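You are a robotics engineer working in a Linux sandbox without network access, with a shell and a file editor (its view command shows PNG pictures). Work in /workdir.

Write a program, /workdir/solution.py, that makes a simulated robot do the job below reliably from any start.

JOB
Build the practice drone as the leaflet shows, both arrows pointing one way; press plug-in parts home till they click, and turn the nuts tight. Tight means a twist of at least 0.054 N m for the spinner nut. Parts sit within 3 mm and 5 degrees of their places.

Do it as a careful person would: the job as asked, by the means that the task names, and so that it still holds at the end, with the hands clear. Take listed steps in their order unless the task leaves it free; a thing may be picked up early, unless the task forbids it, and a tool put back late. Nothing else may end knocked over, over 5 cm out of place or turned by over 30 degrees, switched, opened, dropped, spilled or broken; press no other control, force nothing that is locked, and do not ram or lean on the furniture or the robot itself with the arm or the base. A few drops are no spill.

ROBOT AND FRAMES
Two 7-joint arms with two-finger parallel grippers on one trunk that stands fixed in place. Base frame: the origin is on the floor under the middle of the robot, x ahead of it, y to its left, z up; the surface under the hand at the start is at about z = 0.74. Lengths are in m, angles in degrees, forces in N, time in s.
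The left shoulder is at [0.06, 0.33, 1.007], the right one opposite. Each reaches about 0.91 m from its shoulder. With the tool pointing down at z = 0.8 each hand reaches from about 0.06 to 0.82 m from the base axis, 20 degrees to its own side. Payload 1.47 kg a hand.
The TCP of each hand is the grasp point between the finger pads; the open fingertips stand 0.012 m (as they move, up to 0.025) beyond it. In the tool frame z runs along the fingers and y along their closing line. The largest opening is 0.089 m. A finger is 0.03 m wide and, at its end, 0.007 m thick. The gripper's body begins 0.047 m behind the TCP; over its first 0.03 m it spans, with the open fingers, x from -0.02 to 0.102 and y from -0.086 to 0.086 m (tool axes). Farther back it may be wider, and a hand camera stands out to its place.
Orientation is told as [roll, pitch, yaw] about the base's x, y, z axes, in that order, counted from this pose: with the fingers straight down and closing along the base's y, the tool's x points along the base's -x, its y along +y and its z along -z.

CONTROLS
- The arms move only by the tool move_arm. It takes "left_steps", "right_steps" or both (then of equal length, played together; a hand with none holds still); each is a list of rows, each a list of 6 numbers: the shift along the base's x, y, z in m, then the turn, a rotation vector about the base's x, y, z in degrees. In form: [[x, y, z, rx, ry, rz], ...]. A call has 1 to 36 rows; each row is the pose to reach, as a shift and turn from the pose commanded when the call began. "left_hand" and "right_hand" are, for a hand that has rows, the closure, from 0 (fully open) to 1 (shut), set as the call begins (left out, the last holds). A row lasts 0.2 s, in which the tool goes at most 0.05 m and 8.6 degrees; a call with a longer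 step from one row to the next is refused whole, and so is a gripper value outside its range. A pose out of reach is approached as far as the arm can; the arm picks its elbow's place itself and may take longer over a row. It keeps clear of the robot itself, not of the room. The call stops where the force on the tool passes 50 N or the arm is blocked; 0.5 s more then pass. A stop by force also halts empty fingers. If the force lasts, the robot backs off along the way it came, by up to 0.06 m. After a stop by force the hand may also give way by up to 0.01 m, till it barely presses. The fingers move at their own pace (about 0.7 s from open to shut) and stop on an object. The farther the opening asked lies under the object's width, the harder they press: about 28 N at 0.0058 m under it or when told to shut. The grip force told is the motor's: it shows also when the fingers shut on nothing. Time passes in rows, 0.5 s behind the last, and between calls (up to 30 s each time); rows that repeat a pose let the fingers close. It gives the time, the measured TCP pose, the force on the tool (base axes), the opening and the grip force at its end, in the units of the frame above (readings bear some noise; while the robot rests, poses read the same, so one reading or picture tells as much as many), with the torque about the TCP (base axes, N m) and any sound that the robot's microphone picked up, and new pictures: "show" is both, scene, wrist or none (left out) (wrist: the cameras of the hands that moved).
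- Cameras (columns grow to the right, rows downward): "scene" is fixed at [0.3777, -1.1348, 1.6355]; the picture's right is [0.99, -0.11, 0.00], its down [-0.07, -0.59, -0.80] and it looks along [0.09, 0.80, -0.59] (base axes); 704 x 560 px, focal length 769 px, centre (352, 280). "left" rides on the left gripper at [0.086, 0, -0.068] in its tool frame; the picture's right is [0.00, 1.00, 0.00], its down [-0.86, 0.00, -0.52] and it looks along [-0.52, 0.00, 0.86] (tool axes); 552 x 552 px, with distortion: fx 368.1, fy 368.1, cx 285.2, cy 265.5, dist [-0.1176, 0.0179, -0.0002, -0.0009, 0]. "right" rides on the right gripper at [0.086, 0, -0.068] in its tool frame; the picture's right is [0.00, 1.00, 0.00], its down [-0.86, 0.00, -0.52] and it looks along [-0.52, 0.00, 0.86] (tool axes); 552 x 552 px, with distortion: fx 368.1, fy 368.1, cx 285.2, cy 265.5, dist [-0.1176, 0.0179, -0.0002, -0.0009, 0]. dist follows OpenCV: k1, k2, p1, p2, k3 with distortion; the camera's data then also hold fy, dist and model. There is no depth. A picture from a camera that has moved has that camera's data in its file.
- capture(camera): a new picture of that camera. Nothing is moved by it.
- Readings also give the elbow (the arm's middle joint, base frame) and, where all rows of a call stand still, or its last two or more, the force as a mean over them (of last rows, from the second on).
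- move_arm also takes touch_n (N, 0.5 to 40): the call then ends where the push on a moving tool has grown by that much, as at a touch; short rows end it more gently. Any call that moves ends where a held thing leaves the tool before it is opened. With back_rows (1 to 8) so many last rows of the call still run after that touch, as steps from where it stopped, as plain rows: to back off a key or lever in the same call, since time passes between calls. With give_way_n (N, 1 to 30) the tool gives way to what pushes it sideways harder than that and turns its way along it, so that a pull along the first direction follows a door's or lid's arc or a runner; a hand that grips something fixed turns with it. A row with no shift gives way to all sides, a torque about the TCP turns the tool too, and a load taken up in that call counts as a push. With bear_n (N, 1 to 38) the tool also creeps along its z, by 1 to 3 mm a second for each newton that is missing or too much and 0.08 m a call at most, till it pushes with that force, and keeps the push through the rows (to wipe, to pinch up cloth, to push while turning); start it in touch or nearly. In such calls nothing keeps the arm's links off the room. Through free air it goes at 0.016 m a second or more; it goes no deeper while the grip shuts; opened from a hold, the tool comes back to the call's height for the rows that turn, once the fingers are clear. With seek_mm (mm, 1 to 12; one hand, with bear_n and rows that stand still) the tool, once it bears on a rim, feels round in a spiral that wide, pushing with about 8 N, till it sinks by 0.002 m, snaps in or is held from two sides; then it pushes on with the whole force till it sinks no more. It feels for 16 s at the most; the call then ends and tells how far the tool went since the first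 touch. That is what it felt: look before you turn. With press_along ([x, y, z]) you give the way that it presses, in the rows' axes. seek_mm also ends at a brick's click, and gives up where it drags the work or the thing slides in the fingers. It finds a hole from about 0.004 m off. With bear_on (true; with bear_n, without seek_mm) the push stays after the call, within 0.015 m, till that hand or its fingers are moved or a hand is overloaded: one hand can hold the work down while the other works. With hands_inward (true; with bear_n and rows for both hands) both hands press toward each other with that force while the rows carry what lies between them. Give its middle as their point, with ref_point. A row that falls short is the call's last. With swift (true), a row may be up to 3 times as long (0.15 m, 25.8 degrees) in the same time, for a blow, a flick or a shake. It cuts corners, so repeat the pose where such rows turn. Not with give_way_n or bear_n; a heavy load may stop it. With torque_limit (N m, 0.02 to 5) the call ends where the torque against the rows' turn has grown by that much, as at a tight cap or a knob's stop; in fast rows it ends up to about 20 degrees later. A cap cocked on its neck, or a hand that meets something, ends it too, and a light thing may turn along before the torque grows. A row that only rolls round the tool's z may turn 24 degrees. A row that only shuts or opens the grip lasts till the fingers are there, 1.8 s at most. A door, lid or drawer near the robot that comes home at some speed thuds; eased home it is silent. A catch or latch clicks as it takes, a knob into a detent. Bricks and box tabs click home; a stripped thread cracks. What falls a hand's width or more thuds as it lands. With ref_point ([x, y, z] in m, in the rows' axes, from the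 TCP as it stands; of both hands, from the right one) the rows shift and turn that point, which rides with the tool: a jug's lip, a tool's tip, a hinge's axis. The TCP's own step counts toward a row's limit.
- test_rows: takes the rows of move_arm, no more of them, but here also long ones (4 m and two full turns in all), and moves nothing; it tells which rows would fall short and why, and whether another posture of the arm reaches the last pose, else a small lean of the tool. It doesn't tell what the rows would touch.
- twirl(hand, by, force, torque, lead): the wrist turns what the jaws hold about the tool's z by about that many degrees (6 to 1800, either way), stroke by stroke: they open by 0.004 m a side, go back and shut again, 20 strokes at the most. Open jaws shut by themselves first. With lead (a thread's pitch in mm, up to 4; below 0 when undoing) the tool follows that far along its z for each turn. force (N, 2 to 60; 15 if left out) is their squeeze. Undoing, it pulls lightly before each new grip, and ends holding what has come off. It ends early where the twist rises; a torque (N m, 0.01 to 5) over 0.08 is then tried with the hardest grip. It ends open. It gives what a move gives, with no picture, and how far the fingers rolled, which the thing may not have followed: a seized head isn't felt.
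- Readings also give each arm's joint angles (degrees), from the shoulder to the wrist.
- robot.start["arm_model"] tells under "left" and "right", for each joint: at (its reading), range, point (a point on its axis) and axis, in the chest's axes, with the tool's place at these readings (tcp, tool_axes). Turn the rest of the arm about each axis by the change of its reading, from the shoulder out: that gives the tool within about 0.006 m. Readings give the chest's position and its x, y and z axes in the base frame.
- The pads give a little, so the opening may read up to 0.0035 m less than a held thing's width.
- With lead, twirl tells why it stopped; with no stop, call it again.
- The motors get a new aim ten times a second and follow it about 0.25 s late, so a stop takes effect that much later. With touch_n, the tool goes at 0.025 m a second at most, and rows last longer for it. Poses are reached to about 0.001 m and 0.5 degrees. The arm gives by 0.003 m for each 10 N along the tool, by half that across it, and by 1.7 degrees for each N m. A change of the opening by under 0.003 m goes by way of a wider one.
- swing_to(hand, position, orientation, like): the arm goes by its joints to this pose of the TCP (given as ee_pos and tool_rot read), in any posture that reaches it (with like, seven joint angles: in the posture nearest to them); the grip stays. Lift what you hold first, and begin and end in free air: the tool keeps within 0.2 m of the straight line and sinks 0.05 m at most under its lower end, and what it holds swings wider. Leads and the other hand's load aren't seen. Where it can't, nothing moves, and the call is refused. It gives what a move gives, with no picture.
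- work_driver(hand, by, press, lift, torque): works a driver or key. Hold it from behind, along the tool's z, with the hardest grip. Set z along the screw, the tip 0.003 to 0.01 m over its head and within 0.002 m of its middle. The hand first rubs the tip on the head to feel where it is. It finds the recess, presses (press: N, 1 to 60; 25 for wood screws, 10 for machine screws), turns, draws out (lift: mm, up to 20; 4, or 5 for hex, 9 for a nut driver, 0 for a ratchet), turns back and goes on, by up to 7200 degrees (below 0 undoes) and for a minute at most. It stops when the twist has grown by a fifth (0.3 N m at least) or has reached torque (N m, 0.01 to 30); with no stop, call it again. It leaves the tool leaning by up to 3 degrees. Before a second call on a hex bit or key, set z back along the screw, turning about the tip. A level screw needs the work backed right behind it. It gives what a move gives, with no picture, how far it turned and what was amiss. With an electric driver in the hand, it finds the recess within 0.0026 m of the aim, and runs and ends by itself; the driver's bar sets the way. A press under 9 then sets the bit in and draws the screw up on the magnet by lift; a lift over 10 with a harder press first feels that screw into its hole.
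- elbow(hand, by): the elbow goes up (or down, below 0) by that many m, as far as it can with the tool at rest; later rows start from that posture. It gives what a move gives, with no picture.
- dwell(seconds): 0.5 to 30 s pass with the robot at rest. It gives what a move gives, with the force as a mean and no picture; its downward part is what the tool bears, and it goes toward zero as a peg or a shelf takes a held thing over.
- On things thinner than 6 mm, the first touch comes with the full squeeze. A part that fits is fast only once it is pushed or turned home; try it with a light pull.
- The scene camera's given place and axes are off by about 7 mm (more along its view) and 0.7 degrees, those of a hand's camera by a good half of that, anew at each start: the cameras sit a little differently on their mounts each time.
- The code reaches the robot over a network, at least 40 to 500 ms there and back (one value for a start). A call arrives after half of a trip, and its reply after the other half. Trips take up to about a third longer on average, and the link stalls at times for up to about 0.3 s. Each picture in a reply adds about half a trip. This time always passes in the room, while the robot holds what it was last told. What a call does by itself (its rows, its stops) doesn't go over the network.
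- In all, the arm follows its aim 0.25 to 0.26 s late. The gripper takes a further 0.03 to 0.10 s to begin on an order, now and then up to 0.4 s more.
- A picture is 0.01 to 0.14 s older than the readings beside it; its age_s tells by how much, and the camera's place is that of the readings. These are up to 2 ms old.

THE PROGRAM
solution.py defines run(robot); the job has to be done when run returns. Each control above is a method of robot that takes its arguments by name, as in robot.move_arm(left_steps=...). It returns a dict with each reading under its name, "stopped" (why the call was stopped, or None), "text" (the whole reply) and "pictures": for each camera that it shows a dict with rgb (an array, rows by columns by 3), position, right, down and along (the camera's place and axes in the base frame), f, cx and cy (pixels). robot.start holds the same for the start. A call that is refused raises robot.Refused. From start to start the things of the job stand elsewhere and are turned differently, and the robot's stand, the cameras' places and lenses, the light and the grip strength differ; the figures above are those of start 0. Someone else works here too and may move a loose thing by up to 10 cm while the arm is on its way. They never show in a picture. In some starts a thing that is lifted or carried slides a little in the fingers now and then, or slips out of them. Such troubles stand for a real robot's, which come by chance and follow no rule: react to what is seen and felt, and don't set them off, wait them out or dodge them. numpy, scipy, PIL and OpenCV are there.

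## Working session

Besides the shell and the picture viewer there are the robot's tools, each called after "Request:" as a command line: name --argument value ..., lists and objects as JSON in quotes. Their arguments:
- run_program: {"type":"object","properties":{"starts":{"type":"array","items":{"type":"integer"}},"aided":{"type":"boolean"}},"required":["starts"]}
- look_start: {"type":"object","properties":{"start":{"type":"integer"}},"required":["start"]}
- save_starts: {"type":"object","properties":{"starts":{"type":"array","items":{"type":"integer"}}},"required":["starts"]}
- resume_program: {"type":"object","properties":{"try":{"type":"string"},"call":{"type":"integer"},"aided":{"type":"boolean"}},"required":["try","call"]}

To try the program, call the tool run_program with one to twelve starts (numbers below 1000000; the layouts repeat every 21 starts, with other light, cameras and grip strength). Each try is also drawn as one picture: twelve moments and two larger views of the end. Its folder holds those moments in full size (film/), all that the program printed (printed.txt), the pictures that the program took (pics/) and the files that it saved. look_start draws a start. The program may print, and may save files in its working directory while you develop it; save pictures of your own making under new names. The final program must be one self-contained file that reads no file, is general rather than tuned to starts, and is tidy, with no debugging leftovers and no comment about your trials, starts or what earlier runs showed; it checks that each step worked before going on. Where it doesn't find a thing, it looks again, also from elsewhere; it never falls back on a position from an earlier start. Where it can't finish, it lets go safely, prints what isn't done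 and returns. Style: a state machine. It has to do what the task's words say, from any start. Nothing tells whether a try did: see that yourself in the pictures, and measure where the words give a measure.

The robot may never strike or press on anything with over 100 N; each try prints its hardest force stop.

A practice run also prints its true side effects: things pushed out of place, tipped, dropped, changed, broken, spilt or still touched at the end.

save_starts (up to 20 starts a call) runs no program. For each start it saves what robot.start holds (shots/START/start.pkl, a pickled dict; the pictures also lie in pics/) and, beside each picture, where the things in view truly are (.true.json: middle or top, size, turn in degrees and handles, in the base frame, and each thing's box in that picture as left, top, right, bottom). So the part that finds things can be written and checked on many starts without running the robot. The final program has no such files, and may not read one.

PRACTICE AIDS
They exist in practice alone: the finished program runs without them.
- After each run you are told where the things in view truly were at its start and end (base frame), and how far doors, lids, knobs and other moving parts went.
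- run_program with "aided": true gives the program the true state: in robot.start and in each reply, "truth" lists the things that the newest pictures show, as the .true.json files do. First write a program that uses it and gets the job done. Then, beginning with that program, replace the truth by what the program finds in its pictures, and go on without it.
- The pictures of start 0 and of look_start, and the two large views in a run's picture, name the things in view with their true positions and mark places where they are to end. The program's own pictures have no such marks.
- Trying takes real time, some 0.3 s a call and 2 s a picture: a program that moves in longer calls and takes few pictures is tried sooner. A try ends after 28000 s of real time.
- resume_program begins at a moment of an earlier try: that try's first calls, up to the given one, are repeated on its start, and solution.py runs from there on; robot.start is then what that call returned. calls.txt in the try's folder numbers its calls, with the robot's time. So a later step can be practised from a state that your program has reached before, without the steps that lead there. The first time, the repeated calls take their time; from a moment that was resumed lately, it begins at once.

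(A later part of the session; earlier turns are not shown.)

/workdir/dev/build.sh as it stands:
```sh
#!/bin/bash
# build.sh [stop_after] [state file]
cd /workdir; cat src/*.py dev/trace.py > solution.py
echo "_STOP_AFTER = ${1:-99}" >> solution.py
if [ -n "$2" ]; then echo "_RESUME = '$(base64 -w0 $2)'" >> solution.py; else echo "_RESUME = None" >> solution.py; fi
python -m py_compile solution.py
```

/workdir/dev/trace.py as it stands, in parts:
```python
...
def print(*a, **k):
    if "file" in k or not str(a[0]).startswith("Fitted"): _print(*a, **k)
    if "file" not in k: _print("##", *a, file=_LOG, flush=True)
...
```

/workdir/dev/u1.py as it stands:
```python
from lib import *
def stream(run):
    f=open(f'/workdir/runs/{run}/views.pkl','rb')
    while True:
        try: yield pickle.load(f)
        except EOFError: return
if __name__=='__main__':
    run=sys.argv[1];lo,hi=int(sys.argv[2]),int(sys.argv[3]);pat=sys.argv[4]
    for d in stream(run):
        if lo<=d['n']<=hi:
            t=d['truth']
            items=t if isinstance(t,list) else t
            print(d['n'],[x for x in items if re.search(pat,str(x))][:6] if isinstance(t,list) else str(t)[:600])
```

```bash
cd /workdir; ls runs; cat dev/nut.sh dev/xr.sh; wc -l dev/x?.py; cat dev/x2.py | head -70; awk '/^  476 /,/^  484 /' runs/023_start25/trace.txt | cut -c1-330
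```

```text
003_start0
004_start0
005_start0
006_start0
007_start0
008_start0
009_start0
010_start0
011_start0
012_start0
013_start21
013_start22
013_start23
014_start24
014_start25
014_start26
014_start27
014_start28
014_start29
014_start30
014_start31
014_start32
014_start33
014_start34
014_start35
015_start21
015_start22
015_start31
015_start34
016_start21
017_start22
017_start23
017_start24
017_start30
017_start32
017_start36
017_start37
017_start38
018_start21
019_start21
020_start21
021_start21
021_start33
022_start40
022_start41
023_start25
023_start26
023_start27
023_start31
023_start34
023_start35
023_start39
023_start40
awk '/^MODE/{f=1} /^check/{f=0} f' runs/$1/trace.txt | grep -v "'show'" | sed -e "s/{'by': \([0-9]*\), 'force': \([0-9]*\)[^}]*}/\1,\2/; s/('frame', \[\([^,]*\), \([^,]*\), [^]]*\]/(F \1 \2/; s/'fingers rolled'/rolled/; s/the force on the tool changed by as much as was asked/TOUCH/; s/it has come off its thread and is still held/OFF/; s/the twist at the wrist rose to the torque asked for/TWIST/; s/J=\[[^]]*\]//; s/0\.\([0-9][0-9][0-9]\)/\1/g; s/  */ /g; s/[',]//g; s/\.0 / /g"
#!/bin/bash
# xr.sh hand < body : an experiment for resume_program
cd /workdir; dev/build.sh 99 runs/015_start21/state_0079.pkz; cat dev/x2.py >> solution.py
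cat >> solution.py <<EOT
def run(robot):
    d = _pickle.loads(_zlib.decompress(_b64.b64decode(_RESUME)))
    for k, v in d["start"].items(): robot.start.setdefault(k, v)
    job = Job(robot); _JOB.append(job); _restore(job, d); arm = job.arm = job.arms[$1]; arm.aim = arm.pose; _N[0] = $2
    def tr(tag, look=True): return _tr(arm, f"{_N[0]} {tag}", look)
    def rel(*s, **k): arm.move(nudged(arm.aim, np.array(s, float) * [MM, MM, MM, 1, 1, 1]), **k)
EOT
sed 's/^/    /' >> solution.py; python -m py_compile solution.py
  47 dev/x1.py
   9 dev/x2.py
  23 dev/x3.py
  79 total

def _tr(arm, tag, look=True):
    if look: arm.look()
    p = place(arm.pose); s = ""
    if look:
        ts = [t for t in arm.reply["truth"] if length(np.array(t["centre"][:2]) - p[:2]) < .02 or "frame" in t["name"]]
        s = " ".join(f"{t['name'].split()[-1][0]}:" + (f"{t['centre'][0]*1e3:.0f},{t['centre'][1]*1e3:.0f}," if "frame" in t["name"] else "") + f"{t['centre'][2]*1e3:.0f}/{t['yaw']:.0f}/{t['tilt']}" for t in ts)
    print(tag, f"z{(p[2]-TABLE)/MM:.1f} y{bearing(arm.pose[:3,0]):.0f} F{arm.read('contact_force')} Tz{arm.read('torque')[2]} w{arm.opening/MM:.1f}", s, *arm.sounds); r = list(arm.sounds); arm.sounds.clear(); return r
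def _roll(by, n): return [np.r_[0, 0, 0, 0, 0, by * (k + 1) / n] for k in range(n)]
  476 1135.0 r move_6  [410.7  -0.6 110.1] y44.0 t0.4 F[-1.   0.  -0.1] w15.9 J=[-35 123  11  46  -8]   
  477 1138.3 r move_12 {'touch_n': 3} [410.8  -0.4 101.2] y44.0 t0.3 F[ 0.5 -0.4 -0.5] w15.9 J=[-34 124  12  45  -9]  the force on the tool changed by as much as was asked 
tighten [spinner nut] real 1390
  478 1144.2 r twirl {'by': 900, 'force': 12, 'torque': 0.08, 'lead': 0.8} [410.3  -0.9 100.8] y-69.9 t0.0 F[ 1.  -0.1 -0.2] w15.9 J=[-46 124  18  45 100] ['pop'] it has come off its thread and is still held {'fingers rolled': 114.0, 'strokes': 2}
  479 1145.8 r move_3 {'hand': 0.73} [410.3  -0.9 100.8] y-69.9 t0.0 F[ 0.1 -0.2  0.2] w23.8 J=[-46 124  18  45 100]   
  480 1146.7 r move_1  [410.6  -1.2  98.5] y-69.9 t0.1 F[ 0.5 -0.4  0.1] w23.8 J=[-46 124  18  45 100]   
  481 1157.7 r twirl {'by': 900, 'force': 12, 'torque': 0.08, 'lead': 0.8} [409.6  -0.4  98.9] y49.9 t0.4 F[0.2 0.4 0.6] w19.3 J=[-22 124   8  44 -12]  the force on the tool passed its limit at 50 N (the readings are from after the stop) {'stops so far': '1, the hardest at 50 N', 'fingers rolled': 60.0, 'strokes': 1}
  482 1159.2 r move_3 {'hand': 0.73} [409.8  -0.5  98.9] y49.9 t0.4 F[-0.6 -0.1  0. ] w23.5 J=[-22 124   8  44 -12]   {'stops so far': '1, the hardest at 50 N'}
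  483 1160.2 r move_1  [409.8  -0.5  99. ] y49.9 t0.3 F[-0.5 -1.2  0.7] w23.5 J=[-22 124   8  43 -12]   {'stops so far': '1, the hardest at 50 N'}
  484 1210.9 r twirl {'by': 900, 'force': 12, 'torque': 0.08, 'lead': 0.8} [410.4  -0.7  97.9] y-130.3 t0.4 F[-0.8  0.2  0.1] w24.8 J=[-29 125  10  43 166]   {'stops so far': '1, the hardest at 50 N', 'fingers rolled': 900.0, 'strokes': 6}
```

```bash
cd /workdir; cat dev/x1.py dev/x3.py; for r in 016_start21 018_start21 019_start21 020_start21; do echo == $r; awk '/def rel/{f=1;next} f' runs/$r/solution.py | cut -c1-200; cut -c1-170 runs/$r/printed.txt | head -40; done
```

```text
def _screw(self):
    arm = self.arm; mode = (sum(s.kind is NUT for s in self.done) + int(abs(self.frame[0, 0]) * 40)) % 4
    def tr(tag):
        arm.look(); p = place(arm.pose)
        ts = [t for t in arm.reply["truth"] if length(np.array(t["centre"][:2]) - p[:2]) < .02 or "frame" in t["name"]]
        _log("   TRUTH", tag, [(t["name"][-5:], t["centre"], t["yaw"], t["tilt"]) for t in ts])
    def latched(): return self.sounds[-1:] != ["pop"]
    def relatch():
        arm.stay(4, opening=0); z = arm.pose[2, 3]
        for a in (0, 2, 1.5, 1.5, 1.5, 1.5):
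            if latched(): break
            if a: arm.move(nudged(arm.aim, np.r_[0, 0, 0, 0, 0, a]))
            back = arm.aim
            arm.creep(raised(back, -6 * MM), 7, pace=MM)
            tr("relatch")
            arm.move(raised(back, .5 * MM), fast=MM); arm.weigh()
    def twirl(by, force):
        stopped = arm.call("twirl", hand=arm.hand, by=by, force=force, torque=TORQUE, lead=PITCH); arm.aim = arm.pose; tr("twirl"); return stopped or ""
    _log("MODE", mode)
    tool = self.tool_for(self.plan.goal)
    self.sounds.clear()
    arm.move(raised(tool, 13 * MM), fast=4 * MM); tr("over"); _log("   err", step_between(arm.aim, raised(tool, 13 * MM))[:3] / MM)
    arm.move(raised(tool, 10 * MM), fast=MM)
    if mode == 1:
        arm.stay(5, opening=arm.opening - .7 * MM); _log("   grip", arm.read("gripper_force"))
    arm.creep(raised(tool, (6.3 if mode in (0, 3) else 3.5) * MM), 3, pace=.7 * MM); tr("on"); _log("   err", step_between(arm.aim, tool)[:3] / MM)
    if arm.pose[2, 3] > tool[2, 3] + 7.3 * MM:
        arm.press(8, seek_mm=2); tr("seek")
    self.held = None
    if mode in (0, 3):
        arm.stay(4, opening=.024); tr("released"); arm.move(raised(arm.aim, -1.5 * MM))
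    first = list(self.sounds)
    twirl(180, {0: 6, 1: 6}.get(mode, 20))
    second = list(self.sounds)
    if not latched(): relatch()
    third = list(self.sounds)
    for _ in range(8):
        if "twist" in twirl(900, 10 if mode < 2 else 20): break
    fourth = list(self.sounds)
    if not latched(): relatch()
    fifth = list(self.sounds)
    stopped = twirl(180, 20)
    print("mode", mode, *["".join(x[0] for x in l) or "-" for l in (first, second, third, fourth, fifth, self.sounds)], stopped[4:10])
    self.let_go(NUT.widths[0])
    return self.check
Job.screw = _screw; _wrap("screw")
def _screw(self):
    arm = self.arm; tool = self.tool_for(self.plan.goal); self.sounds.clear()
    arm.move(raised(tool, 13 * MM), fast=4 * MM); arm.look()
    arm.move(raised(tool, 10 * MM), fast=MM)
    arm.creep(raised(tool, 6.3 * MM), 3, pace=.7 * MM); _tr(arm, "on"); print("CALL", _N[0])
    arm.stay(4, opening=.024); _tr(arm, "released")
    arm.move(nudged(raised(tool, 5 * MM), np.r_[0, 0, 0, 0, 0, 120])); _tr(arm, "back"); print("CALL", _N[0])
    for i in range(10):
        arm.stay(3, opening=0); arm.press(8)
        for j in range(2):
            st = arm.play(_roll(-140, 10), bear_n=8, torque_limit=.08); arm.aim = arm.pose
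            _tr(arm, f"turn{i} {arm.reply['time_s']}", False)
            if st: print(st); break
        arm.stay(3, opening=.024); _tr(arm, " open")
        if st: break
        arm.move(nudged(raised(tool, (5 - .62 * (i + 1)) * MM), np.r_[0, 0, 0, 0, 0, 120]))
    print("CALL", _N[0])
Job.screw = _screw
_r = _restore
def _restore(job, d):
    _r(job, d); _N[0] = 0
    job.todo = [s for s in job.todo if s.arm == "red"]
    for a in job.arms: a.aim = a.pose; a.park()
== 016_start21
    """How high the things stand over each cell of the table."""
    heights = np.zeros(CHART.shape[:2], np.float32)
    pieces = [apply(thing.pose, solid.points) for thing in things for solid in thing.solids]
    for points in sorted(pieces, key=lambda points: points[:, 2].max()):
        cv2.fillConvexPoly(heights, cv2.convexHull(cells(points)), points[:, 2].max() - TABLE)
    return heights


def leaning_board(patch):
    """A bound on the height of the leaflet's stand, which leans back from its front edge."""
    rows = np.nonzero(patch.any(axis=1))[0]
    x, y = CHART[rows, patch[rows].argmax(axis=1), :2].T
    slope = np.median((x[30:] - x[:-30]) / (y[30:] - y[:-30])) if len(rows) > 30 else 0
    depth = CHART[..., 0] - slope * CHART[..., 1] - np.min(x - slope * y)
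    return np.minimum(0.015 + 2 * depth, TALL)


class Ground:
    """The table top and what is on it besides the kit: low grey holders, the leaflet, other things (taken as tall)."""

    def __init__(self, views, known):
        counts = 0
        for view in views:
            free = view.clear > cv2.dilate(silhouettes(view, known), disc(3))
            edges = cv2.dilate(cv2.Canny(np.uint8(np.clip(view.image[..., 1], 0, 255)), 40, 70), disc(4))
            layers = np.dstack([free, cv2.erode(view.mask("table"), disc(1)), view.mask("grey"), edges > 0])
            counts = counts + levelled(view, np.uint8(layers * free[..., None]), CHART + Z * HOLDER / 2)
        seen, table, grey, edges = cv2.split(counts)
        bare = patches(cv2.morphologyEx(np.uint8(table > 0), cv2.MORPH_OPEN, disc(2)))[0]
        self.top = filled(bare)
        low, high = CHART[self.top][:, :2].min(axis=0), np.minimum(CHART[self.top][:, :2].max(axis=0), 0.92)
        self.area = (low + high) / 2, (high - low) / 2 + 0.02
        beyond = (distance_to(self.top) > 0.09) & (CHART[..., 0] > low[0])
        self.heights = np.float32(beyond * TALL / 2)
        standing = [thing for thing in known if apply(thing.pose, corners(thing.solids))[:, 2].min() < TABLE + 3 * MM]
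        covered = self.top & ~bare & (distance_to(relief(standing)) > 6 * MM)
        for patch in patches(cv2.morphologyEx(np.uint8(covered), cv2.MORPH_OPEN, np.ones((13, 13)))):
            sides = np.array(cv2.minAreaRect(cv2.findNonZero(np.uint8(patch)))[1]) * CELL
            if sides.min() < 0.16 and sides.max() < 0.28 and grey[patch].sum() > 0.6 * seen[patch].sum():
                self.heights[filled(patch)] = HOLDER
            elif sides.max() > 0.35 and sides.min() > 0.08:
                self.heights[patch] = leaning_board(patch)[patch]
            elif (seen[patch] > 0).mean() > 0.5:
                self.heights[patch] = TALL
        self.rough = (edges > 0.5 * seen) & (distance_to(self.heights != np.float32(HOLDER)) > 8 * MM)


class Room:
    """The heights that the gripper has to stay above."""

    def __init__(self, ground, things):
        self.ground = ground
        self.heights = np.maximum(ground.heights, relief(things))
        self.near = TABLE + grown(self.heights, 2 * MM) + 0.5 * MM
        self.wide = TABLE + grown(self.heights, 9 * MM)

    def intrusion(self, tools, opening, load=None):
        """For each pose of the tool, how far it would have to rise to be clear."""
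        tips, body = gripper_points(round(opening / MM))
        tips, body = spread(tools, tips), spread(tools, body if load is None else np.r_[body, load])
        return np.maximum((under(self.near, tips) - tips[..., 2]).max(axis=1),
                          (under(self.wide, body) + 3 * MM - body[..., 2]).max(axis=1))

    def crowding(self, tools, opening):
        """For each pose, the share of the fingertips that comes close to something."""
        tips = spread(tools, gripper_points(round(opening / MM))[0])
        return ((under(self.wide, tips) > tips[..., 2]) | under(self.ground.rough, tips) & (tips[..., 2] < TABLE + 0.025)).mean(axis=1)

    def clearance(self):
        """How far each cell is from the nearest thing or edge."""
        return distance_to((self.heights > 0) | ~self.ground.top)


# ---------------------------------------------------------------- the arms

BENT_ELBOW = 45  # with a straighter elbow a pose counts as out of reach
CRUISE = 75 * MM  # the least height over the table at which anything travels


class Setback(Exception):
    """Something did not go as planned."""


class Kinematics:
    """Inverse kinematics with the elbow up, for many poses at once."""

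    def __init__(self, model, chest):
        self.at = np.array(model["at"], float)
        self.limits = np.array(model["range"], float)
        self.points = np.array(model["point"]) + chest
        self.axes = unit(np.array(model["axis"], float))
        self.tcp = np.array(model["tcp"]) + chest
        self.tool = np.array(model["tool_axes"]).T
        self.shoulder = self.points[1]

    def forward(self, joints):
        count = len(joints)
        spin, offset = np.tile(np.eye(3), (count, 1, 1)), np.zeros((count, 3))
        axes, points = [], []
        for i in range(7):
            axis, point = spin @ self.axes[i], spin @ self.points[i] + offset
            angle = np.radians(joints[:, i, None] - self.at[i])
            joint = Rotation.from_rotvec(axis * angle).as_matrix()
            spin = joint @ spin
            offset = np.einsum("nij,nj->ni", joint, offset - point) + point
            axes.append(axis)
            points.append(point)
        tcp = spin @ self.tcp + offset
        axes, points = np.array(axes), np.array(points)
        jacobian = np.concatenate([np.cross(axes, tcp - points), 0.3 * axes], axis=2)
        return tcp, spin @ self.tool, jacobian.transpose(1, 2, 0)

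    def solve(self, poses):
        """Joint angles for the poses, and whether each is well within reach."""
        poses = np.array(poses).reshape(-1, 4, 4)
        sign = np.sign(self.axes[0, 2])
        azimuth = bearing((poses[:, :3, 3] - self.shoulder).T)
        joints = np.tile([0.0, 20, 0, 100, 0, 60, 0], (len(poses), 1))
        joints[:, 0] = sign * azimuth
        joints[:, 6] = sign * wrap(azimuth - bearing(poses[:, :3, 1].T) - 90)
        for _ in range(25):
            tcp, tool, jacobian = self.forward(joints)
            twist = Rotation.from_matrix(poses[:, :3, :3] @ tool.transpose(0, 2, 1))
            error = np.c_[poses[:, :3, 3] - tcp, 0.3 * twist.as_rotvec()]
            jacobian[:, :, 2] = 0
            across = jacobian.transpose(0, 2, 1)
            step = across @ np.linalg.solve(jacobian @ across + 1e-4 * np.eye(6), error[..., None])
            joints += np.clip(np.degrees(step[..., 0]), -15, 15)
        joints[:, 6] = wrap(joints[:, 6])
        inside = (joints > self.limits[:, 0] + 8) & (joints < self.limits[:, 1] - 8)
        return joints, (length(error) < 0.3 * MM) & inside.all(axis=1) & (joints[:, 3] > BENT_ELBOW)


class Arm:
    """One arm. Rows count from the commanded pose, so that pose is kept in aim."""

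    def __init__(self, robot, hand, sounds):
        self.robot, self.hand, self.sounds = robot, hand, sounds
        self.kinematics = Kinematics(robot.start["arm_model"][hand], np.array(robot.start["chest position"]))
        self.shoulder = self.kinematics.shoulder
        self.side = np.sign(self.shoulder[1])
        self.lens = Lens()
        self.reply = robot.start
        self.aim = self.pose
        self.bias = np.zeros(6)  # from where the last picture had the tool to its aim

    def read(self, name):
        return np.array(self.reply[f"{self.hand}_{name}"], float)

    @property
    def pose(self):
        pose = shift(self.read("ee_pos"))
        pose[:3, :3] = Rotation.from_euler("xyz", self.read("tool_rot"), degrees=True).as_matrix()
        return pose @ turn(Y * 180)

    @property
    def opening(self):
        return float(self.read("grip_width"))

    def azimuth(self, point):
        return bearing(point - self.shoulder)

    def distance(self, points):
        return length((points - self.shoulder)[..., :2])

    def strain(self, poses):
        """How awkward each pose is; infinite if it is out of reach."""
        poses = np.reshape(poses, (-1, 4, 4))
        strain = np.full(len(poses), np.inf)
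        hopeful = length(poses[:, :3, 3] - 0.25 * poses[:, :3, 2] - self.shoulder) < 0.74
        if hopeful.any():
            joints, reached = self.kinematics.solve(poses[hopeful])
            roll = abs(joints[:, 6])
            awkward = 0.02 * roll + 0.3 * np.maximum(roll - 120, 0) + 0.2 * np.maximum(60 - joints[:, 3], 0)
            awkward += 0.5 * np.clip(30 - joints[:, 5], 0, 40)
            strain[hopeful] = np.where(reached, awkward + 0.1 * abs(joints[:, 4]), np.inf)
        return strain

    def call(self, control, **arguments):
        try:
            self.reply = getattr(self.robot, control)(**arguments)
        except self.robot.Refused as refusal:
            raise Setback(str(refusal)) from refusal
        for heard in re.findall(r"heard: (.*)", self.reply["text"]):
            self.sounds.extend(re.findall(r"snap|click|pop|crack|thud", heard))
        return self.reply["stopped"]

    def play(self, rows, opening=None, **options):
        if opening is not None:
            options[f"{self.hand}_hand"] = float(np.clip(1 - opening / OPEN, 0, 1))
        options[f"{self.hand}_steps"] = np.array(rows, float).tolist()
        return self.call("move_arm", **options)

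    def stay(self, rows=1, **options):
        return self.play(np.zeros((rows, 6)), **options)

    def look(self):
        self.stay(show="wrist")
        view = View(self.reply["pictures"][self.hand], self.lens, self.opening)
        self.bias = step_between(view.tool, self.aim)
        return view

    def weigh(self):
        """The mean upward force on the tool."""
        self.stay(5)
        return self.read("mean force")[2]

    def follow(self, poses, **options):
        """Goes through the poses, one a row. Tells why it stopped, if it did."""
        for first in range(0, len(poses), 20):
            batch = poses[first:first + 20]
            stopped = self.play([step_between(self.aim, pose) for pose in batch], **options)
            miss = step_between(self.pose, batch[-1])
            if not stopped and (length(miss[:3]) > 8 * MM or length(miss[3:]) > 4):
                stopped = "the arm fell short"
            self.aim = self.pose if stopped else batch[-1]
            if stopped:
                return stopped
        return None

    def line(self, start, goal, fast=30 * MM, slow=3 * MM):
        """Poses along a straight move that eases in and out, turning the way the wrist allows."""
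        middle = [self.azimuth(place(pose)) for pose in (start, goal)]
        first, last = (along + wrap(bearing(pose[:3, 1]) + 90 - along) for along, pose in zip(middle, (start, goal)))
        rest = step_between(start, moved_to(turn(Z * (first - last)) @ goal, place(goal)))
        span = max(length(rest[:3]), (abs(last - first) + length(rest[3:])) / 8 * fast, 0.1 * MM)
        steps = []
        while sum(steps) < span:
            steps.insert(len(steps) // 2, min(fast, slow * 1.5 ** max(0, len(steps) // 2 - 1)))
        return [nudged(nudged(start, rest * share), np.r_[0, 0, 0, Z * (last - first) * share])
                for share in np.cumsum(steps) / sum(steps)]

    def move(self, goal, fast=30 * MM, **options):
        stopped = self.follow(self.line(self.aim, goal, fast), **options)
        if stopped:
            raise Setback(stopped)

    def rise(self, height):
< truncated lines 310-4105 >
...4 * MM), fast=4 * MM)
        arm.creep(raised(tool, 3.5 * MM), 3, pace=MM)
        if arm.pose[2, 3] > tool[2, 3] + 6.5 * MM:
            arm.press(8, seek_mm=2)
        self.held = None
        for _ in range(4):
            stopped = arm.call("twirl", hand=arm.hand, by=900, force=20, torque=TORQUE, lead=PITCH)
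            arm.aim = arm.pose
            if stopped:
                break
        self.let_go(NUT.widths[0])
        if not stopped or "twist" not in stopped:
            raise Setback("the nut did not get tight")
        return self.check

    def seen_at_seat(self, step, views):
        """Where on the frame the views show the step's part; None if it isn't in its place."""
        seat = self.frame @ step.seat
        others = self.drone([other for other in self.done if other is not step])
        freedom = np.diag([0.2 * MM, 0.2 * MM, 5 * MM, 0, 0, 5])[[0, 1, 2, 5]]
        found = fit(views, step.kind.solids, seat, freedom, others, (8, 4, 2))
        in_place = found.score > 0.45 and length(place(found.pose) - place(seat)) < 2.5 * MM
        return inverse(self.frame) @ found.pose if in_place else None

    def check(self):
        step = self.todo[0]
        self.part.pose = self.seat
        views = [self.arm.look()]
        if not self.track_frame(views, [self.part]) or self.seen_at_seat(step, views) is None:
            views = self.look_at(self.part.middle, 0.2, self.arm)
            if not self.track_frame(views, [self.part]) or self.seen_at_seat(step, views) is None:
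                raise Setback(f"the {step.kind.name} is not in its place")
        self.loose.remove(self.part)
        self.done.append(self.todo.pop(0))
        self.setbacks = self.relays = 0
        print(f"Fitted: {title(step)}")
        return self.choose

    # ---- states: setbacks and the end

    def recover(self):
        """Frees the hand, putting down what it still holds, and starts the step again."""
        arm = self.arm
        if self.ground is None:
            return self.survey
        arm.stay()
        if self.held is not None and arm.opening > self.plan.grip.width - 5 * MM:
            self.put_back()
        else:
            if self.held is not None:
                self.part.pose = self.part.kind.set_on(arm.pose @ self.held, TABLE)
            self.let_go(min(arm.opening, OPEN - SLACK))
        arm.park()
        self.relocate_frame()
        return self.choose

    def put_back(self):
        arm, part = self.arm, self.part
        room = self.room(part)
        part.pose = arm.pose @ self.held
        grip = self.plan.grip._replace(pose=inverse(self.held))
        spots = list(itertools.islice(free_spots(part, Room(self.ground, self.things(part) + self.keep_clear), [arm]), 12))
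        for remaining, spot in itertools.product((0, tilt(part.pose)), spots):
            plan = plan_move(part.kind, {arm: [grip]}, stances(part, spot, remaining, 0), room)
            if plan:
                self.plan = plan
                self.carry()
                self.set_down()
                return
        raise GiveUp(f"there is no place to put the {part.kind.name} down")

    def final_check(self):
        self.arm.park()
        print("The drone is built.")

    def abandon(self, reason):
        print(f"Stopped: {reason}. Not done: {', '.join(map(title, self.todo))}.")


def title(step):
    return step.kind.name + (f" on the {step.arm} arm" if step.arm else "")


def run(robot):
    Job(robot).run()


# ================================================================ development tracing
import time as _time, pickle as _pickle, sys as _sys, base64 as _b64, zlib as _zlib, traceback as _tb
_LOG = open("trace.txt", "w"); _N = [0, 0]; _T0 = _time.time(); _JOB = []
np.set_printoptions(suppress=True, linewidth=200)
def _log(*a): print(*a, file=_LOG, flush=True)
_print = print
def print(*a, **k):
    if "file" in k or not str(a[0]).startswith("Fitted"): _print(*a, **k)
    if "file" not in k: _print("##", *a, file=_LOG, flush=True)
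def _p(pose): return f"{((place(pose) - Z * TABLE) / MM).round(1)} y{bearing(pose[:3, 0]):.1f} t{min(tilt(pose), 180 - tilt(pose)):.1f}"
_call = Arm.call
def _traced_call(self, control, **k):
    n = len(self.sounds); _N[0] += 1
    try: r = _call(self, control, **k)
    except Setback as e:
        _N[0] -= 1; _log(f"  REFUSED {control} {e}"); raise
    o = self.reply; rows = k.get(self.hand + "_steps")
    opts = {a.replace(self.hand + "_", ""): (round(b, 2) if isinstance(b, float) else b) for a, b in k.items() if not isinstance(b, list) and a != "hand"}
    extra = {a: b for a, b in o.items() if a not in ("stopped", "text", "time_s", "pictures", "truth") and not a.startswith(("left", "right", "chest", "stopped", "heard"))}
    if control == "move_arm" and len(rows) == 5 and not np.any(rows): extra["mean"] = self.read("mean force").tolist()
    _log(f"  {_N[0]} {o['time_s']} {self.hand[0]} {control[:5]}{len(rows) if rows else ''} {opts or ''} {_p(self.pose)} F{self.read('contact_force')} w{self.opening / MM:.1f} J={self.read('joint angle
    if o.get("pictures"):
        pic = dict(o["pictures"][self.hand]); pic["rgb"] = cv2.imencode(".jpg", pic["rgb"], [cv2.IMWRITE_JPEG_QUALITY, 98, cv2.IMWRITE_JPEG_SAMPLING_FACTOR, cv2.IMWRITE_JPEG_SAMPLING_FACTOR_444])[1]
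        _pickle.dump(dict(n=_N[0], pic=pic, hand=self.hand, opening=self.opening, truth=o.get("truth"), state=_state(_JOB[0], False)), _VIEWS); _VIEWS.flush()
    return r
_VIEWS = open("views.pkl", "wb")
Arm.call = _traced_call
_fit = fit
def fit(views, solids, pose, *a, **k):
    r = _fit(views, solids, pose, *a, **k); who = _sys._getframe(1).f_code.co_name
    if who != "examine":
        s = step_between(pose, r.pose); _log(f"     fit/{who} {r.score:.2f} n{r.count} d{(s[:3] / MM).round(1)}{s[3:].round(1)}")
    return r
_find = find
def find(kind, *a, **k):
    r = _find(kind, *a, **k); _log(f"     find {kind.name}:", [f"{f.score:.2f} {_p(f.pose)}" for f in r]); return r
_NAMES = {k.name: k for k in KINDS}
def _state(job, full=True):
    d = dict(frame=job.frame, done=[(s.kind.name, s.seat, s.arm) for s in job.done], todo=[(s.kind.name, s.seat, s.arm) for s in job.todo],
             loose=[(p.kind.name, p.pose) for p in job.loose], part=job.loose.index(job.part) if job.part in job.loose else None, held=job.held,
             arm=job.arms.index(job.arm), arms=[(a.lens.error, a.lens.gain, a.aim, None) for a in job.arms], n=_N[0])
    if full: d.update(ground=job.ground and job.ground.__dict__, start={k: job.arms[0].robot.start[k] for k in ("arm_model", "chest position")})
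    return d
def _restore(job, d):
    job.frame, job.held = d["frame"], d["held"]
    job.done, job.todo = ([Step(_NAMES[n], s, a) for n, s, a in d[key]] for key in ("done", "todo"))
    job.loose = [Part(_NAMES[n], p) for n, p in d["loose"]]; job.arm = job.arms[d["arm"]]; _N[0] = d["n"]
    job.part = None if d["part"] is None else job.loose[d["part"]]
    for a, v in zip(job.arms, d["arms"]): a.lens.error, a.lens.gain, a.aim, a.bias = v
    if d.get("ground"): job.ground = Ground.__new__(Ground); job.ground.__dict__.update(d["ground"])
def _wrap(name):
    f = getattr(Job, name)
    def g(self, *a, **k):
        if name == "choose":
            open(f"state_{_N[0]:04d}.pkz", "wb").write(_zlib.compress(_pickle.dumps(_state(self))))
            if len(self.done) >= _STOP_AFTER: return None
        t = _time.process_time()
        if name != "make_plan": _log(f"{name} [{self.part.kind.name if self.part else ''}] real {_time.time() - _T0:.0f}")
        r = f(self, *a, **k)
        if name == "make_plan":
            _log(f"     plan {self.errand} direct={self.direct}", r and f"{r.arm.hand} cost {r.cost:.0f} lean {r.grip.lean} w{r.grip.width / MM:.0f} from {_p(self.part.pose)} to {_p(r.goal)}", f"{_tim
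        return r
    setattr(Job, name, g)
for _name in "survey choose slide_frame search make_plan inspect grasp carry set_down line_up insert screw check recover put_back final_check reseat".split():
    if hasattr(Job, _name): _wrap(_name)
def run(robot):
    if _RESUME:
        d = _pickle.loads(_zlib.decompress(_b64.b64decode(_RESUME)))
        for k, v in d["start"].items(): robot.start.setdefault(k, v)
    job = Job(robot); _JOB.append(job)
    if _RESUME:
        _restore(job, d); job.survey = lambda: job.choose
    try: job.run()
    except Exception: print(_tb.format_exc()[-900:])
    print(f"done {len(job.done)}/16 sim {job.arm.reply['time_s']} real {_time.time() - _T0:.0f}")
_STOP_AFTER = 99
_RESUME = 'eJzs3QV01WfWv33c3d3dXc/ewd0digUIToDg7sGCRnCX4la8QNDi1kJx9xaXQou9VGje/zM1Cs197pzrs9Z3pk9yGn7kAnaTmWfNwHD+NxKH+kU/v0w+4Vt6uXfw8PNJ4NmtQ6deOZo07+jlkaNDt/Zd27h7ebn38vOJ1sTLo3lHzy5dvbo17+rn6+cT/

def _tr(arm, tag, look=True):
    if look: arm.look()
    p = place(arm.pose); s = ""
    if look:
        ts = [t for t in arm.reply["truth"] if length(np.array(t["centre"][:2]) - p[:2]) < .02 or "frame" in t["name"]]
        s = " ".join(f"{t['name'].split()[-1][0]}:" + (f"{t['centre'][0]*1e3:.0f},{t['centre'][1]*1e3:.0f}," if "frame" in t["name"] else "") + f"{t['centre'][2]*1e3:.0f}/{t['yaw']:.0f}/{t['tilt']}" f
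    print(tag, f"z{(p[2]-TABLE)/MM:.1f} y{bearing(arm.pose[:3,0]):.0f} F{arm.read('contact_force')} Tz{arm.read('torque')[2]} w{arm.opening/MM:.1f}", s, *arm.sounds); r = list(arm.sounds); arm.sounds.
def _roll(by, n): return [np.r_[0, 0, 0, 0, 0, by * (k + 1) / n] for k in range(n)]
def run(robot):
    d = _pickle.loads(_zlib.decompress(_b64.b64decode(_RESUME)))
    for k, v in d["start"].items(): robot.start.setdefault(k, v)
    job = Job(robot); _JOB.append(job); _restore(job, d); arm = job.arm = job.arms[1]; arm.aim = arm.pose; _N[0] = 85
    def tr(tag, look=True): return _tr(arm, f"{_N[0]} {tag}", look)
    def twirl(by):
        st = arm.call("twirl", hand=arm.hand, by=by, force=20, torque=TORQUE if by > 0 else .2, lead=PITCH * np.sign(by)) or ""; arm.aim = arm.pose
        tr(f"twirl {arm.reply.get('fingers rolled')} {st[4:10]}", "twist" in st); return st
    start = arm.pose
    arm.press(8, seek_mm=2); tr("seek")
    for i in range(5):
        for _ in range(8):
            if "twist" in twirl(900): break
        base = moved_to(start, np.r_[place(arm.pose)[:2], TABLE + .0985])
        arm.move(base); arm.stay(3, opening=0); rel(0, 0, 0, 0, 0, 3.5); tr("back")
        if i == 0:
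            arm.press(12); tr("press nut"); arm.move(raised(arm.aim, 3 * MM))
        arm.stay(3, opening=.020)
        arm.move(nudged(base, np.r_[0, 0, 0, 0, 0, [-30, -30, 15, 60, -30][i]])); tr("open")
        arm.press(10); tr("press tips"); print([l for l in arm.reply["text"].split("\n") if not l.startswith(("left", "right", "chest"))][1:])
        arm.move(raised(arm.aim, 12 * MM), fast=3 * MM); tr("up"); arm.move(base); arm.stay(3, opening=0); rel(0, 0, 5, 0, 0, 0, fast=MM); f = arm.weigh(); tr(f"pull {f}")
        arm.move(base, fast=MM); arm.stay(3, opening=.024)
        arm.move(nudged(base, np.r_[0, 0, 0, 0, 0, -100])); arm.stay(3, opening=0); arm.move(nudged(base, np.r_[0, 0, .5 * MM, 0, 0, 120])); arm.stay(3, opening=.024); tr("undone")
        arm.move(base)
86 seek z99.5 y30 F[1.4 0.6 9. ] Tz-0.04 w15.6 f:551,35,761/180/0 p:804/1/0 m:794/-119/0 n:825/-45/0 pop
88 twirl 900.0  z98.3 y30 F[-0.6 -0.5 -0.1] Tz0.0 w24.9  snap
89 twirl 60.0 as com z98.1 y-30 F[0.4 0.3 0.4] Tz-0.03 w15.5  pop
90 twirl 900.0  z98.2 y-31 F[0.7 0.1 1.3] Tz0.01 w24.7 
91 twirl 311.0 twist  z97.5 y11 F[-0.7 -0.1  0.9] Tz-0.01 w24.7 f:551,37,761/178/0 p:806/-14/0 m:795/-123/0 n:822/-47/0
95 back z98.8 y33 F[-2.2  1.2  0.2] Tz-0.01 w15.3 f:551,37,761/178/0 p:806/-10/1 m:795/-119/1 n:822/-43/1
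97 press nut z97.5 y33 F[-4.2 -0.2 11.3] Tz-0.02 w15.3 f:552,37,761/178/0 p:805/-10/2 m:794/-119/2 n:821/-43/2
101 open z93.0 y-1 F[-1.8  0.4  5.2] Tz-0.02 w19.7 f:552,37,761/178/0 p:805/-40/0 m:794/-119/0 n:821/-43/0 snap
103 press tips z92.9 y-1 F[-2.6 -0.8  9. ] Tz0.03 w19.7 f:552,37,761/178/0 p:805/-40/0 m:794/-119/0 n:821/-43/0
[]
105 up z99.2 y-1 F[ 0.1 -0.8 -0.6] Tz-0.01 w19.7 f:552,37,761/178/0 p:805/-40/0 m:794/-119/0 n:821/-43/0
110 pull -0.43 z103.6 y30 F[ 0.3  0.2 -0.4] Tz-0.01 w15.4 f:552,36,761/178/0 p:810/-40/0 m:799/-119/0 n:825/-43/0 pop
119 undone z98.9 y149 F[-0.6 -1.1 -0.5] Tz0.01 w23.8 f:551,37,761/178/0 p:806/-39/0 m:795/-119/0 n:822/165/0
123 twirl 216.0 twist  z98.5 y49 F[-0.7  0.1 -0.7] Tz-0.02 w24.7 f:551,37,761/178/0 p:806/-42/0 m:795/-123/0 n:822/-48/0
127 back z98.6 y33 F[ 0.1  0.5 -0.6] Tz0.0 w15.4 f:551,37,761/178/0 p:806/-39/0 m:795/-120/0 n:822/-44/0
130 open z99.4 y-0 F[ 0.  -0.4  0. ] Tz0.02 w19.4 f:551,37,761/178/0 p:806/-39/0 m:795/-120/0 n:822/-44/0
132 press tips z92.9 y-0 F[-2.9 -0.8  7.7] Tz-0.04 w19.4 f:551,37,761/178/0 p:805/-39/0 m:794/-120/0 n:821/-44/0 snap
[]
134 up z99.1 y-0 F[-0.2 -0.5 -0.1] Tz0.01 w19.4 f:552,37,761/178/0 p:805/-39/0 m:794/-120/0 n:821/-44/0
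139 pull -0.55 z103.8 y29 F[ 0.4 -0.2 -0.8] Tz0.01 w15.5 f:551,37,761/178/0 p:809/-39/0 m:798/-120/0 n:825/-44/0 pop
148 undone z99.4 y149 F[-0.6  0.8 -0.3] Tz0.04 w23.6 f:552,36,761/178/0 p:806/-36/0 m:795/-118/0 n:822/166/0
152 twirl 216.0 twist  z99.1 y48 F[ 0.7  0.4 -0.2] Tz-0.01 w24.6 f:551,36,761/178/0 p:806/-43/0 m:795/-124/0 n:822/-48/0
156 back z99.1 y33 F[-0.1 -0.2 -0.4] Tz0.0 w15.4 f:551,36,761/178/0 p:807/-39/0 m:796/-121/0 n:823/-45/0
159 open z98.2 y45 F[ 0.1  0.6 -0.2] Tz-0.03 w19.7 f:551,36,761/178/0 p:806/-39/0 m:795/-120/0 n:822/-44/0
161 press tips z92.9 y45 F[-1.9 -0.9  8.7] Tz0.0 w19.9 f:551,36,761/178/0 p:805/-39/0 m:794/-120/0 n:821/-44/0 snap
[]
163 up z98.6 y45 F[ 0.4  0.3 -0.2] Tz0.05 w19.7 f:551,36,761/178/0 p:805/-39/0 m:794/-120/0 n:821/-44/0
168 pull -0.54 z104.1 y30 F[ 0.4  0.7 -0.8] Tz0.01 w15.7 f:550,38,761/178/0 p:810/-39/0 m:799/-120/0 n:826/-44/0 pop
177 undone z99.6 y149 F[-0.1  0.2 -0.3] Tz-0.02 w23.6 f:551,36,761/178/0 p:806/-37/0 m:795/-118/0 n:822/166/0
181 twirl 216.0 twist  z98.5 y48 F[-0.1 -0.5  1.3] Tz-0.01 w25.1 f:551,36,761/178/0 p:806/-40/0 m:795/-124/0 n:822/-48/0
185 back z98.5 y33 F[ 0.1 -0.8  0.1] Tz0.0 w15.7 f:551,36,761/178/0 p:806/-37/1 m:795/-120/1 n:822/-44/1
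188 open z99.6 y90 F[-0.1  0.4  0.5] Tz0.0 w19.7 f:551,36,761/178/0 p:806/-37/0 m:795/-120/0 n:822/-44/0
190 press tips z92.7 y90 F[-0.7 -0.4  8.1] Tz0.0 w20.0 f:551,36,761/178/0 p:805/-37/0 m:794/-120/0 n:821/-44/0 snap
[]
192 up z99.6 y90 F[ 0.2 -0.4 -0.2] Tz0.03 w19.6 f:551,36,761/178/0 p:805/-36/0 m:794/-120/0 n:821/-44/0
197 pull -0.3 z103.6 y29 F[-0.1  0.1  0. ] Tz0.0 w15.5 f:551,36,761/178/0 p:809/-36/0 m:799/-120/0 n:825/-44/0 pop
206 undone z100.0 y150 F[-0.8 -0.7  0.7] Tz-0.01 w23.8 f:549,37,761/178/0 p:806/-35/0 m:795/-118/0 n:822/166/0
210 twirl 216.0 twist  z98.1 y49 F[ 0.6 -0.5 -0.4] Tz0.02 w24.8 f:550,37,761/178/0 p:806/-39/0 m:795/-125/0 n:822/-50/0
214 back z98.4 y33 F[-0.7  0.2  0.1] Tz-0.02 w15.5 f:550,37,761/178/0 p:806/-36/1 m:795/-122/1 n:822/-46/1
217 open z99.8 y-1 F[ 0.2 -0.1 -0.2] Tz-0.01 w19.4 f:550,37,761/178/0 p:806/-36/0 m:795/-122/0 n:822/-46/0
```

```bash
cd /workdir/dev; cat > u6.py <<'E'
from u1 import *
import glob,os
for f in sorted(glob.glob('/workdir/runs/0[12]*/views.pkl')):
    run=f.split('/')[3]
    if run[:3] not in ('013','014','017','023'): continue
    seated={}; out=[]; nuts=0; last=0; nn=set()
    try:
      for d in stream(run):
        last=d['n']
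        for t in d['truth'] or []:
            if 'motor' in t['name']:
                z=t['centre'][2]
                if abs(z-.7945)<.0012 and t['tilt']<2 and any(s[0]==t['name'] for s in d['state']['done']): seated[t['name']]=d['n']
                elif t['name'] in seated and (z<.79 or z>.798 or t['tilt']>4): out.append((t['name'],seated.pop(t['name']),d['n'],z,t['tilt']))
        nuts=sum('nut' in s[0] for s in d['state']['done'])
    except Exception as e: out.append(str(e)[:30])
    print(run,last,'nuts',nuts,out)
E
python u6.py; grep -c "thud" ../runs/017*/trace.txt | tr '\n' ' '; for r in 25 26 27 31 34 35 39 40; do echo -n "$r: "; grep "fit/track_held" ../runs/023_start$r/trace.txt | awk '{print $2}' | awk 'NR%3==1 && $1<0.45' | wc -l; done
```

```text
017_start22 726 nuts 3 []
017_start23 921 nuts 3 []
017_start24 620 nuts 0 []
017_start30 866 nuts 3 []
017_start32 534 nuts 0 []
017_start36 1058 nuts 3 []
017_start37 840 nuts 3 [('red motor', 532, 537, 0.796, 48)]
017_start38 850 nuts 3 [('blue motor', 723, 725, 0.795, 5)]
023_start25 669 nuts 4 []
023_start26 808 nuts 4 []
023_start27 659 nuts 4 []
023_start31 746 nuts 4 []
023_start34 1163 nuts 3 []
023_start35 777 nuts 4 []
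023_start39 693 nuts 4 []
023_start40 679 nuts 4 [('green motor', 501, 521, 0.754, 90)]
../runs/017_start22/trace.txt:0 ../runs/017_start23/trace.txt:0 ../runs/017_start24/trace.txt:0 ../runs/017_start30/trace.txt:0 ../runs/017_start32/trace.txt:0 ../runs/017_start36/trace.txt:1 ../runs/017_start37/trace.txt:1 ../runs/017_start38/trace.txt:0 25: 0
26: 0
27: 0
31: 1
34: 1
35: 0
39: 0
40: 0
```

```bash
cd /workdir; awk '/^  532 /,/^  538 /' runs/017_start37/trace.txt | grep -v "fit/" | cut -c1-300; grep thud runs/017_start3[67]/trace.txt | cut -c1-260; grep -h "passed its limit" runs/01[3-7]*/trace.txt | cut -c1-200; grep -c twirl runs/01[347]*/trace.txt | tr '\n' ' ' | sed 's/runs\///g; s/\/trace.txt//g'
```

```text
  532 1387.3 r move_1 {'show': 'wrist'} [328.2  58.1  85.7] y-9.1 t30.7 F[-0.5 -0.5  0.2] w88.8 J=[ 46 132 -62  47 122]   
     find spinner nut: ['0.71 [367.4  51.1   0. ] y44.8 t0.0']
     plan fit direct=True right cost 11 lean 0 w16 from [367.4  51.1   0. ] y44.8 t0.0 to [498.6 229.   69.5] y-52.3 t0.0 0.2s
grasp [spinner nut] real 1678
  533 1390.8 r move_7  [327.9  57.6 112.7] y-9.0 t30.7 F[0.5 0.7 0.2] w88.8 J=[ 48 132 -56  47 116]   
  534 1395.7 r move_20 {'hand': 0.68} [356.3  52.3 112.3] y90.1 t11.8 F[-0.4  0.7  0. ] w27.9 J=[ 70 132 -20  34 -27]   
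  535 1399.3 r move_14 {'hand': 0.68} [372.6  47.9 112.3] y150.1 t0.2 F[0.6 0.3 0.5] w27.9 J=[ 71 120 -38  55 -73]   
  536 1402.0 r move_10 {'hand': 0.68} [372.3  47.9  62.6] y150.1 t0.2 F[-0.5 -0.4  3. ] w27.9 J=[ 63 121 -44  50 -69]   
  537 1403.0 r move_1 {'show': 'wrist'} [372.2  47.5  62.1] y150.1 t0.2 F[-1.8  0.7  2.2] w27.6 J=[ 63 121 -44  50 -69]   
  538 1404.3 r move_1  [372.   48.1  61.6] y149.5 t0.1 F[-0.3 -1.3  2.2] w27.6 J=[ 63 121 -44  50 -69]   
runs/017_start36/trace.txt:  805 2086.5 r move_20  [ 647.3 -246.4  128.2] y4.2 t0.2 F[ 1.   1.6 -0.2] w0.0 J=[-14  94   8  58  -1] ['thud'] the held thing left the tool 
runs/017_start37/trace.txt:  710 1932.1 l move_5 {'hand': 0.83} [695.7 146.5 105.9] y-22.4 t0.7 F[ 0.4 -0.4  0.1] w15.9 J=[ 30  71 -24  66   5] ['thud']  {'mean': [-0.03, -0.03, -0.21]}
  431 993.8 r twirl {'by': 900, 'force': 20, 'torque': 0.08, 'lead': 0.8} [654.9 -73.8 102.1] y39.1 t0.0 F[ 0.9 -0.7  0.2] w16.6 J=[ 19  77 -15  62  -8]  the force on the tool passed its limit at 50 N
017_start22:44 017_start23:52 017_start24:0 017_start30:42 017_start32:10 017_start36:50 017_start37:50 017_start38:46 
```

```bash
cd /workdir; grep -n "left the tool" runs/023_start34/trace.txt | cut -c1-200; n=$(grep -n "left the tool" runs/023_start34/trace.txt | tail -2 | head -1 | cut -d: -f1); sed -n "$((n-22)),$((n+22))p" runs/023_start34/trace.txt | grep -v "fit/track_held" | cut -c1-170; grep "TRUTH" runs/023_start34/trace.txt | tail -1 | cut -c1-100
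```

```text
931:  549 1651.6 r move_20  [ 726.4 -165.2  106.1] y-30.3 t20.0 F[-0.3 -0.9 -0.6] w0.1 J=[ -8  85 -14  42  58]  the held thing left the tool 
932:## Trying again: stopped in row 10 (right hand): the held thing left the tool; the commanded pose is now the measured one
  536 1626.8 r move_3 {'hand': 0.0} [ 777.8 -182.7   85.9] y-20.0 t31.0 F[0.7 0.5 0.4] w88.5 J=[-12  83 -21  27  54]   
  537 1627.7 r move_1 {'show': 'wrist'} [ 777.6 -182.7   85.9] y-20.0 t31.0 F[ 0.2 -0.2  0.4] w88.5 J=[-12  83 -21  27  54]   
     find spinner nut: ['0.73 [ 815.2 -195.7    0. ] y50.8 t0.0']
     plan fit direct=False right cost 27 lean 20 w16 from [ 815.2 -195.7    0. ] y50.8 t0.0 to [ 568. -114.    0.] y-9.2 t0.0 0.7s
grasp [spinner nut] real 2382
  538 1630.0 r move_3  [ 777.6 -182.6   93.4] y-20.0 t31.0 F[-0.1  0.8 -1.1] w88.5 J=[-12  83 -21  28  54]   
  539 1633.3 r move_12 {'hand': 0.68} [ 812.4 -195.3   93.3] y-9.3 t19.7 F[-0.4 -0.2 -0.4] w28.1 J=[  2  60 -12  46  28]   
  540 1635.4 r move_7 {'hand': 0.68} [ 812.4 -194.7   66.3] y-9.3 t19.7 F[-0.2  0.5  0.3] w28.1 J=[  2  60 -12  43  28]   
  541 1636.2 r move_1 {'show': 'wrist'} [ 812.2 -194.7   65.8] y-9.3 t19.7 F[-0.6 -0.4  0. ] w28.1 J=[  2  60 -12  43  28]   
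     fit/grasp 0.67 n30 d[0.4 0.3 0. ][ 0.  0. -0.]
  542 1637.3 r move_1  [ 812.5 -194.4   67.1] y-9.3 t20.2 F[0.8 0.5 0.4] w28.1 J=[  2  61 -12  42  29]   
  543 1640.4 r move_12 {'touch_n': 5} [ 812.6 -194.6   30.7] y-9.3 t20.2 F[-0.2 -0.4 -0.3] w28.1 J=[  1  61 -13  39  29]   
  544 1642.1 r move_4 {'hand': 1.0} [ 812.8 -194.4   30.8] y-9.3 t20.2 F[ 0.8  0.3 -0.1] w15.5 J=[  1  61 -13  39  29]   
  545 1643.0 r move_1 {'show': 'wrist'} [ 812.8 -194.4   30.8] y-9.3 t20.2 F[-0.4  0.5  0.2] w15.5 J=[  1  61 -13  39  29]   
     fit/grasp 1.00 n28 d[-0.4  0.2  0. ][ 0.   0.  -0.2]
  546 1645.4 r move_8  [ 812.4 -195.3   63.4] y-9.3 t20.2 F[-0.3  0.2 -0.2] w15.5 J=[  2  61 -12  42  28]   
carry [spinner nut] real 2400
  547 1646.3 r move_1 {'show': 'wrist'} [ 812.4 -195.3   63. ] y-9.3 t20.2 F[ 0.6 -0.2  0.3] w15.5 J=[  2  61 -12  42  28]   
  548 1648.9 r move_9  [ 813.  -194.5  106.6] y-9.3 t20.2 F[ 0.1 -0.5  1. ] w15.5 J=[  2  60 -12  46  28]   
  549 1651.6 r move_20  [ 726.4 -165.2  106.1] y-30.3 t20.0 F[-0.3 -0.9 -0.6] w0.1 J=[ -8  85 -14  42  58]  the held thing left the tool 
## Trying again: stopped in row 10 (right hand): the held thing left the tool; the commanded pose is now the measured one
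recover [spinner nut] real 2408
  550 1652.5 r move_1  [ 726.8 -165.1  106.1] y-30.3 t20.1 F[-0.2  0.3  0.4] w0.1 J=[ -8  85 -14  42  58]   
  551 1654.0 r move_3 {'hand': 0.9} [ 726.7 -164.8  105.3] y-30.3 t20.0 F[-0.3  0.4  1.3] w7.9 J=[ -8  85 -14  42  58]   
  552 1656.7 r move_10  [ 726.5 -165.1  156.3] y-30.3 t20.0 F[ 0.9  0.3 -0.4] w7.9 J=[ -7  82 -14  48  56]   
  553 1659.6 r move_11  [ 701.8 -171.5  220.4] y-30.3 t20.1 F[ 0.2  0.1 -0.7] w7.9 J=[ -7  86 -14  53  55]   
  554 1661.8 r swing  [ 329.3 -600.6  310.7] y-44.7 t0.0 F[0.9 1.1 0.3] w7.9 J=[  0 122   0  77   0]   
  555 1666.5 r move_20 {'hand': 0.0} [ 437.4 -219.7  247.7] y37.0 t38.9 F[-0.4  0.   0.3] w88.8 J=[ -2 160  34  24 -51]   
  556 1669.6 r move_11 {'hand': 0.0} [480.6 -62.6 219.4] y70.6 t54.7 F[-0.1 -0.7  0. ] w88.8 J=[ -33  140   82   34 -116]   
  557 1670.5 r move_1 {'show': 'wrist'} [480.5 -62.7 219.5] y70.6 t54.8 F[-0.5 -0.3 -1. ] w88.8 J=[ -33  140   82   33 -116]   
  558 1675.3 r move_20 {'hand': 0.0} [596.8  19.  238. ] y-4.1 t9.7 F[ 0.8 -0.2  0.7] w88.8 J=[-18  80   3  64  36]   
  559 1677.6 r move_8 {'hand': 0.0} [621.1  35.5 240.2] y-19.4 t0.2 F[ 0.  -0.3  0.4] w88.8 J=[-17  48  12  86  48]   
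  560 1678.5 r move_1 {'show': 'wrist'} [620.9  35.7 240.5] y-19.4 t0.2 F[ 0.1  0.1 -0.4] w88.8 J=[-17  48  12  86  48]   
     fit/track_frame 0.89 n796 d[-0.1 -0.1  0. ][0. 0. 0.]
choose [spinner nut] real 2431
inspect [spinner nut] real 2431
     plan fit direct=False right cost 4 lean 0 w16 from [ 728.4 -165.7    0.1] y29.7 t0.4 to [ 568. -114.    0.] y29.7 t0.0 1.8s
  561 1685.3 r move_19 {'hand': 0.0} [ 732.7 -163.7   94.1] y13.6 t0.3 F[0.3 0.  0. ] w88.8 J=[-13  56  12  70  -5]   
  562 1686.2 r move_1 {'show': 'wrist'} [ 732.7 -163.7   94.4] y13.6 t0.3 F[ 0.7 -0.2  0.3] w88.8 J=[-13  56  12  70  -5]   
  563 1691.0 r move_20 {'hand': 0.0} [ 701.4 -138.    93.8] y-45.5 t30.6 F[0.3 0.  0. ] w88.8 J=[-45  88   6  42  69]   
  564 1691.9 r move_1 {'hand': 0.0} [ 701.5 -137.1   94.1] y-46.2 t31.0 F[-0.1  0.5  0.3] w88.8 J=[-46  88   6  42  70]   
  565 1693.1 r move_3 {'hand': 0.0} [ 701.1 -137.8   86.7] y-46.2 t31.0 F[ 0.  -0.3  0.4] w88.8 J=[-45  88   7  41  70]   
   TRUTH check [('frame', [0.527, 0.07, 0.761], -168.0, 0), ('eller', [0.401, 0.15, 0.805], 16.0, 0)
```

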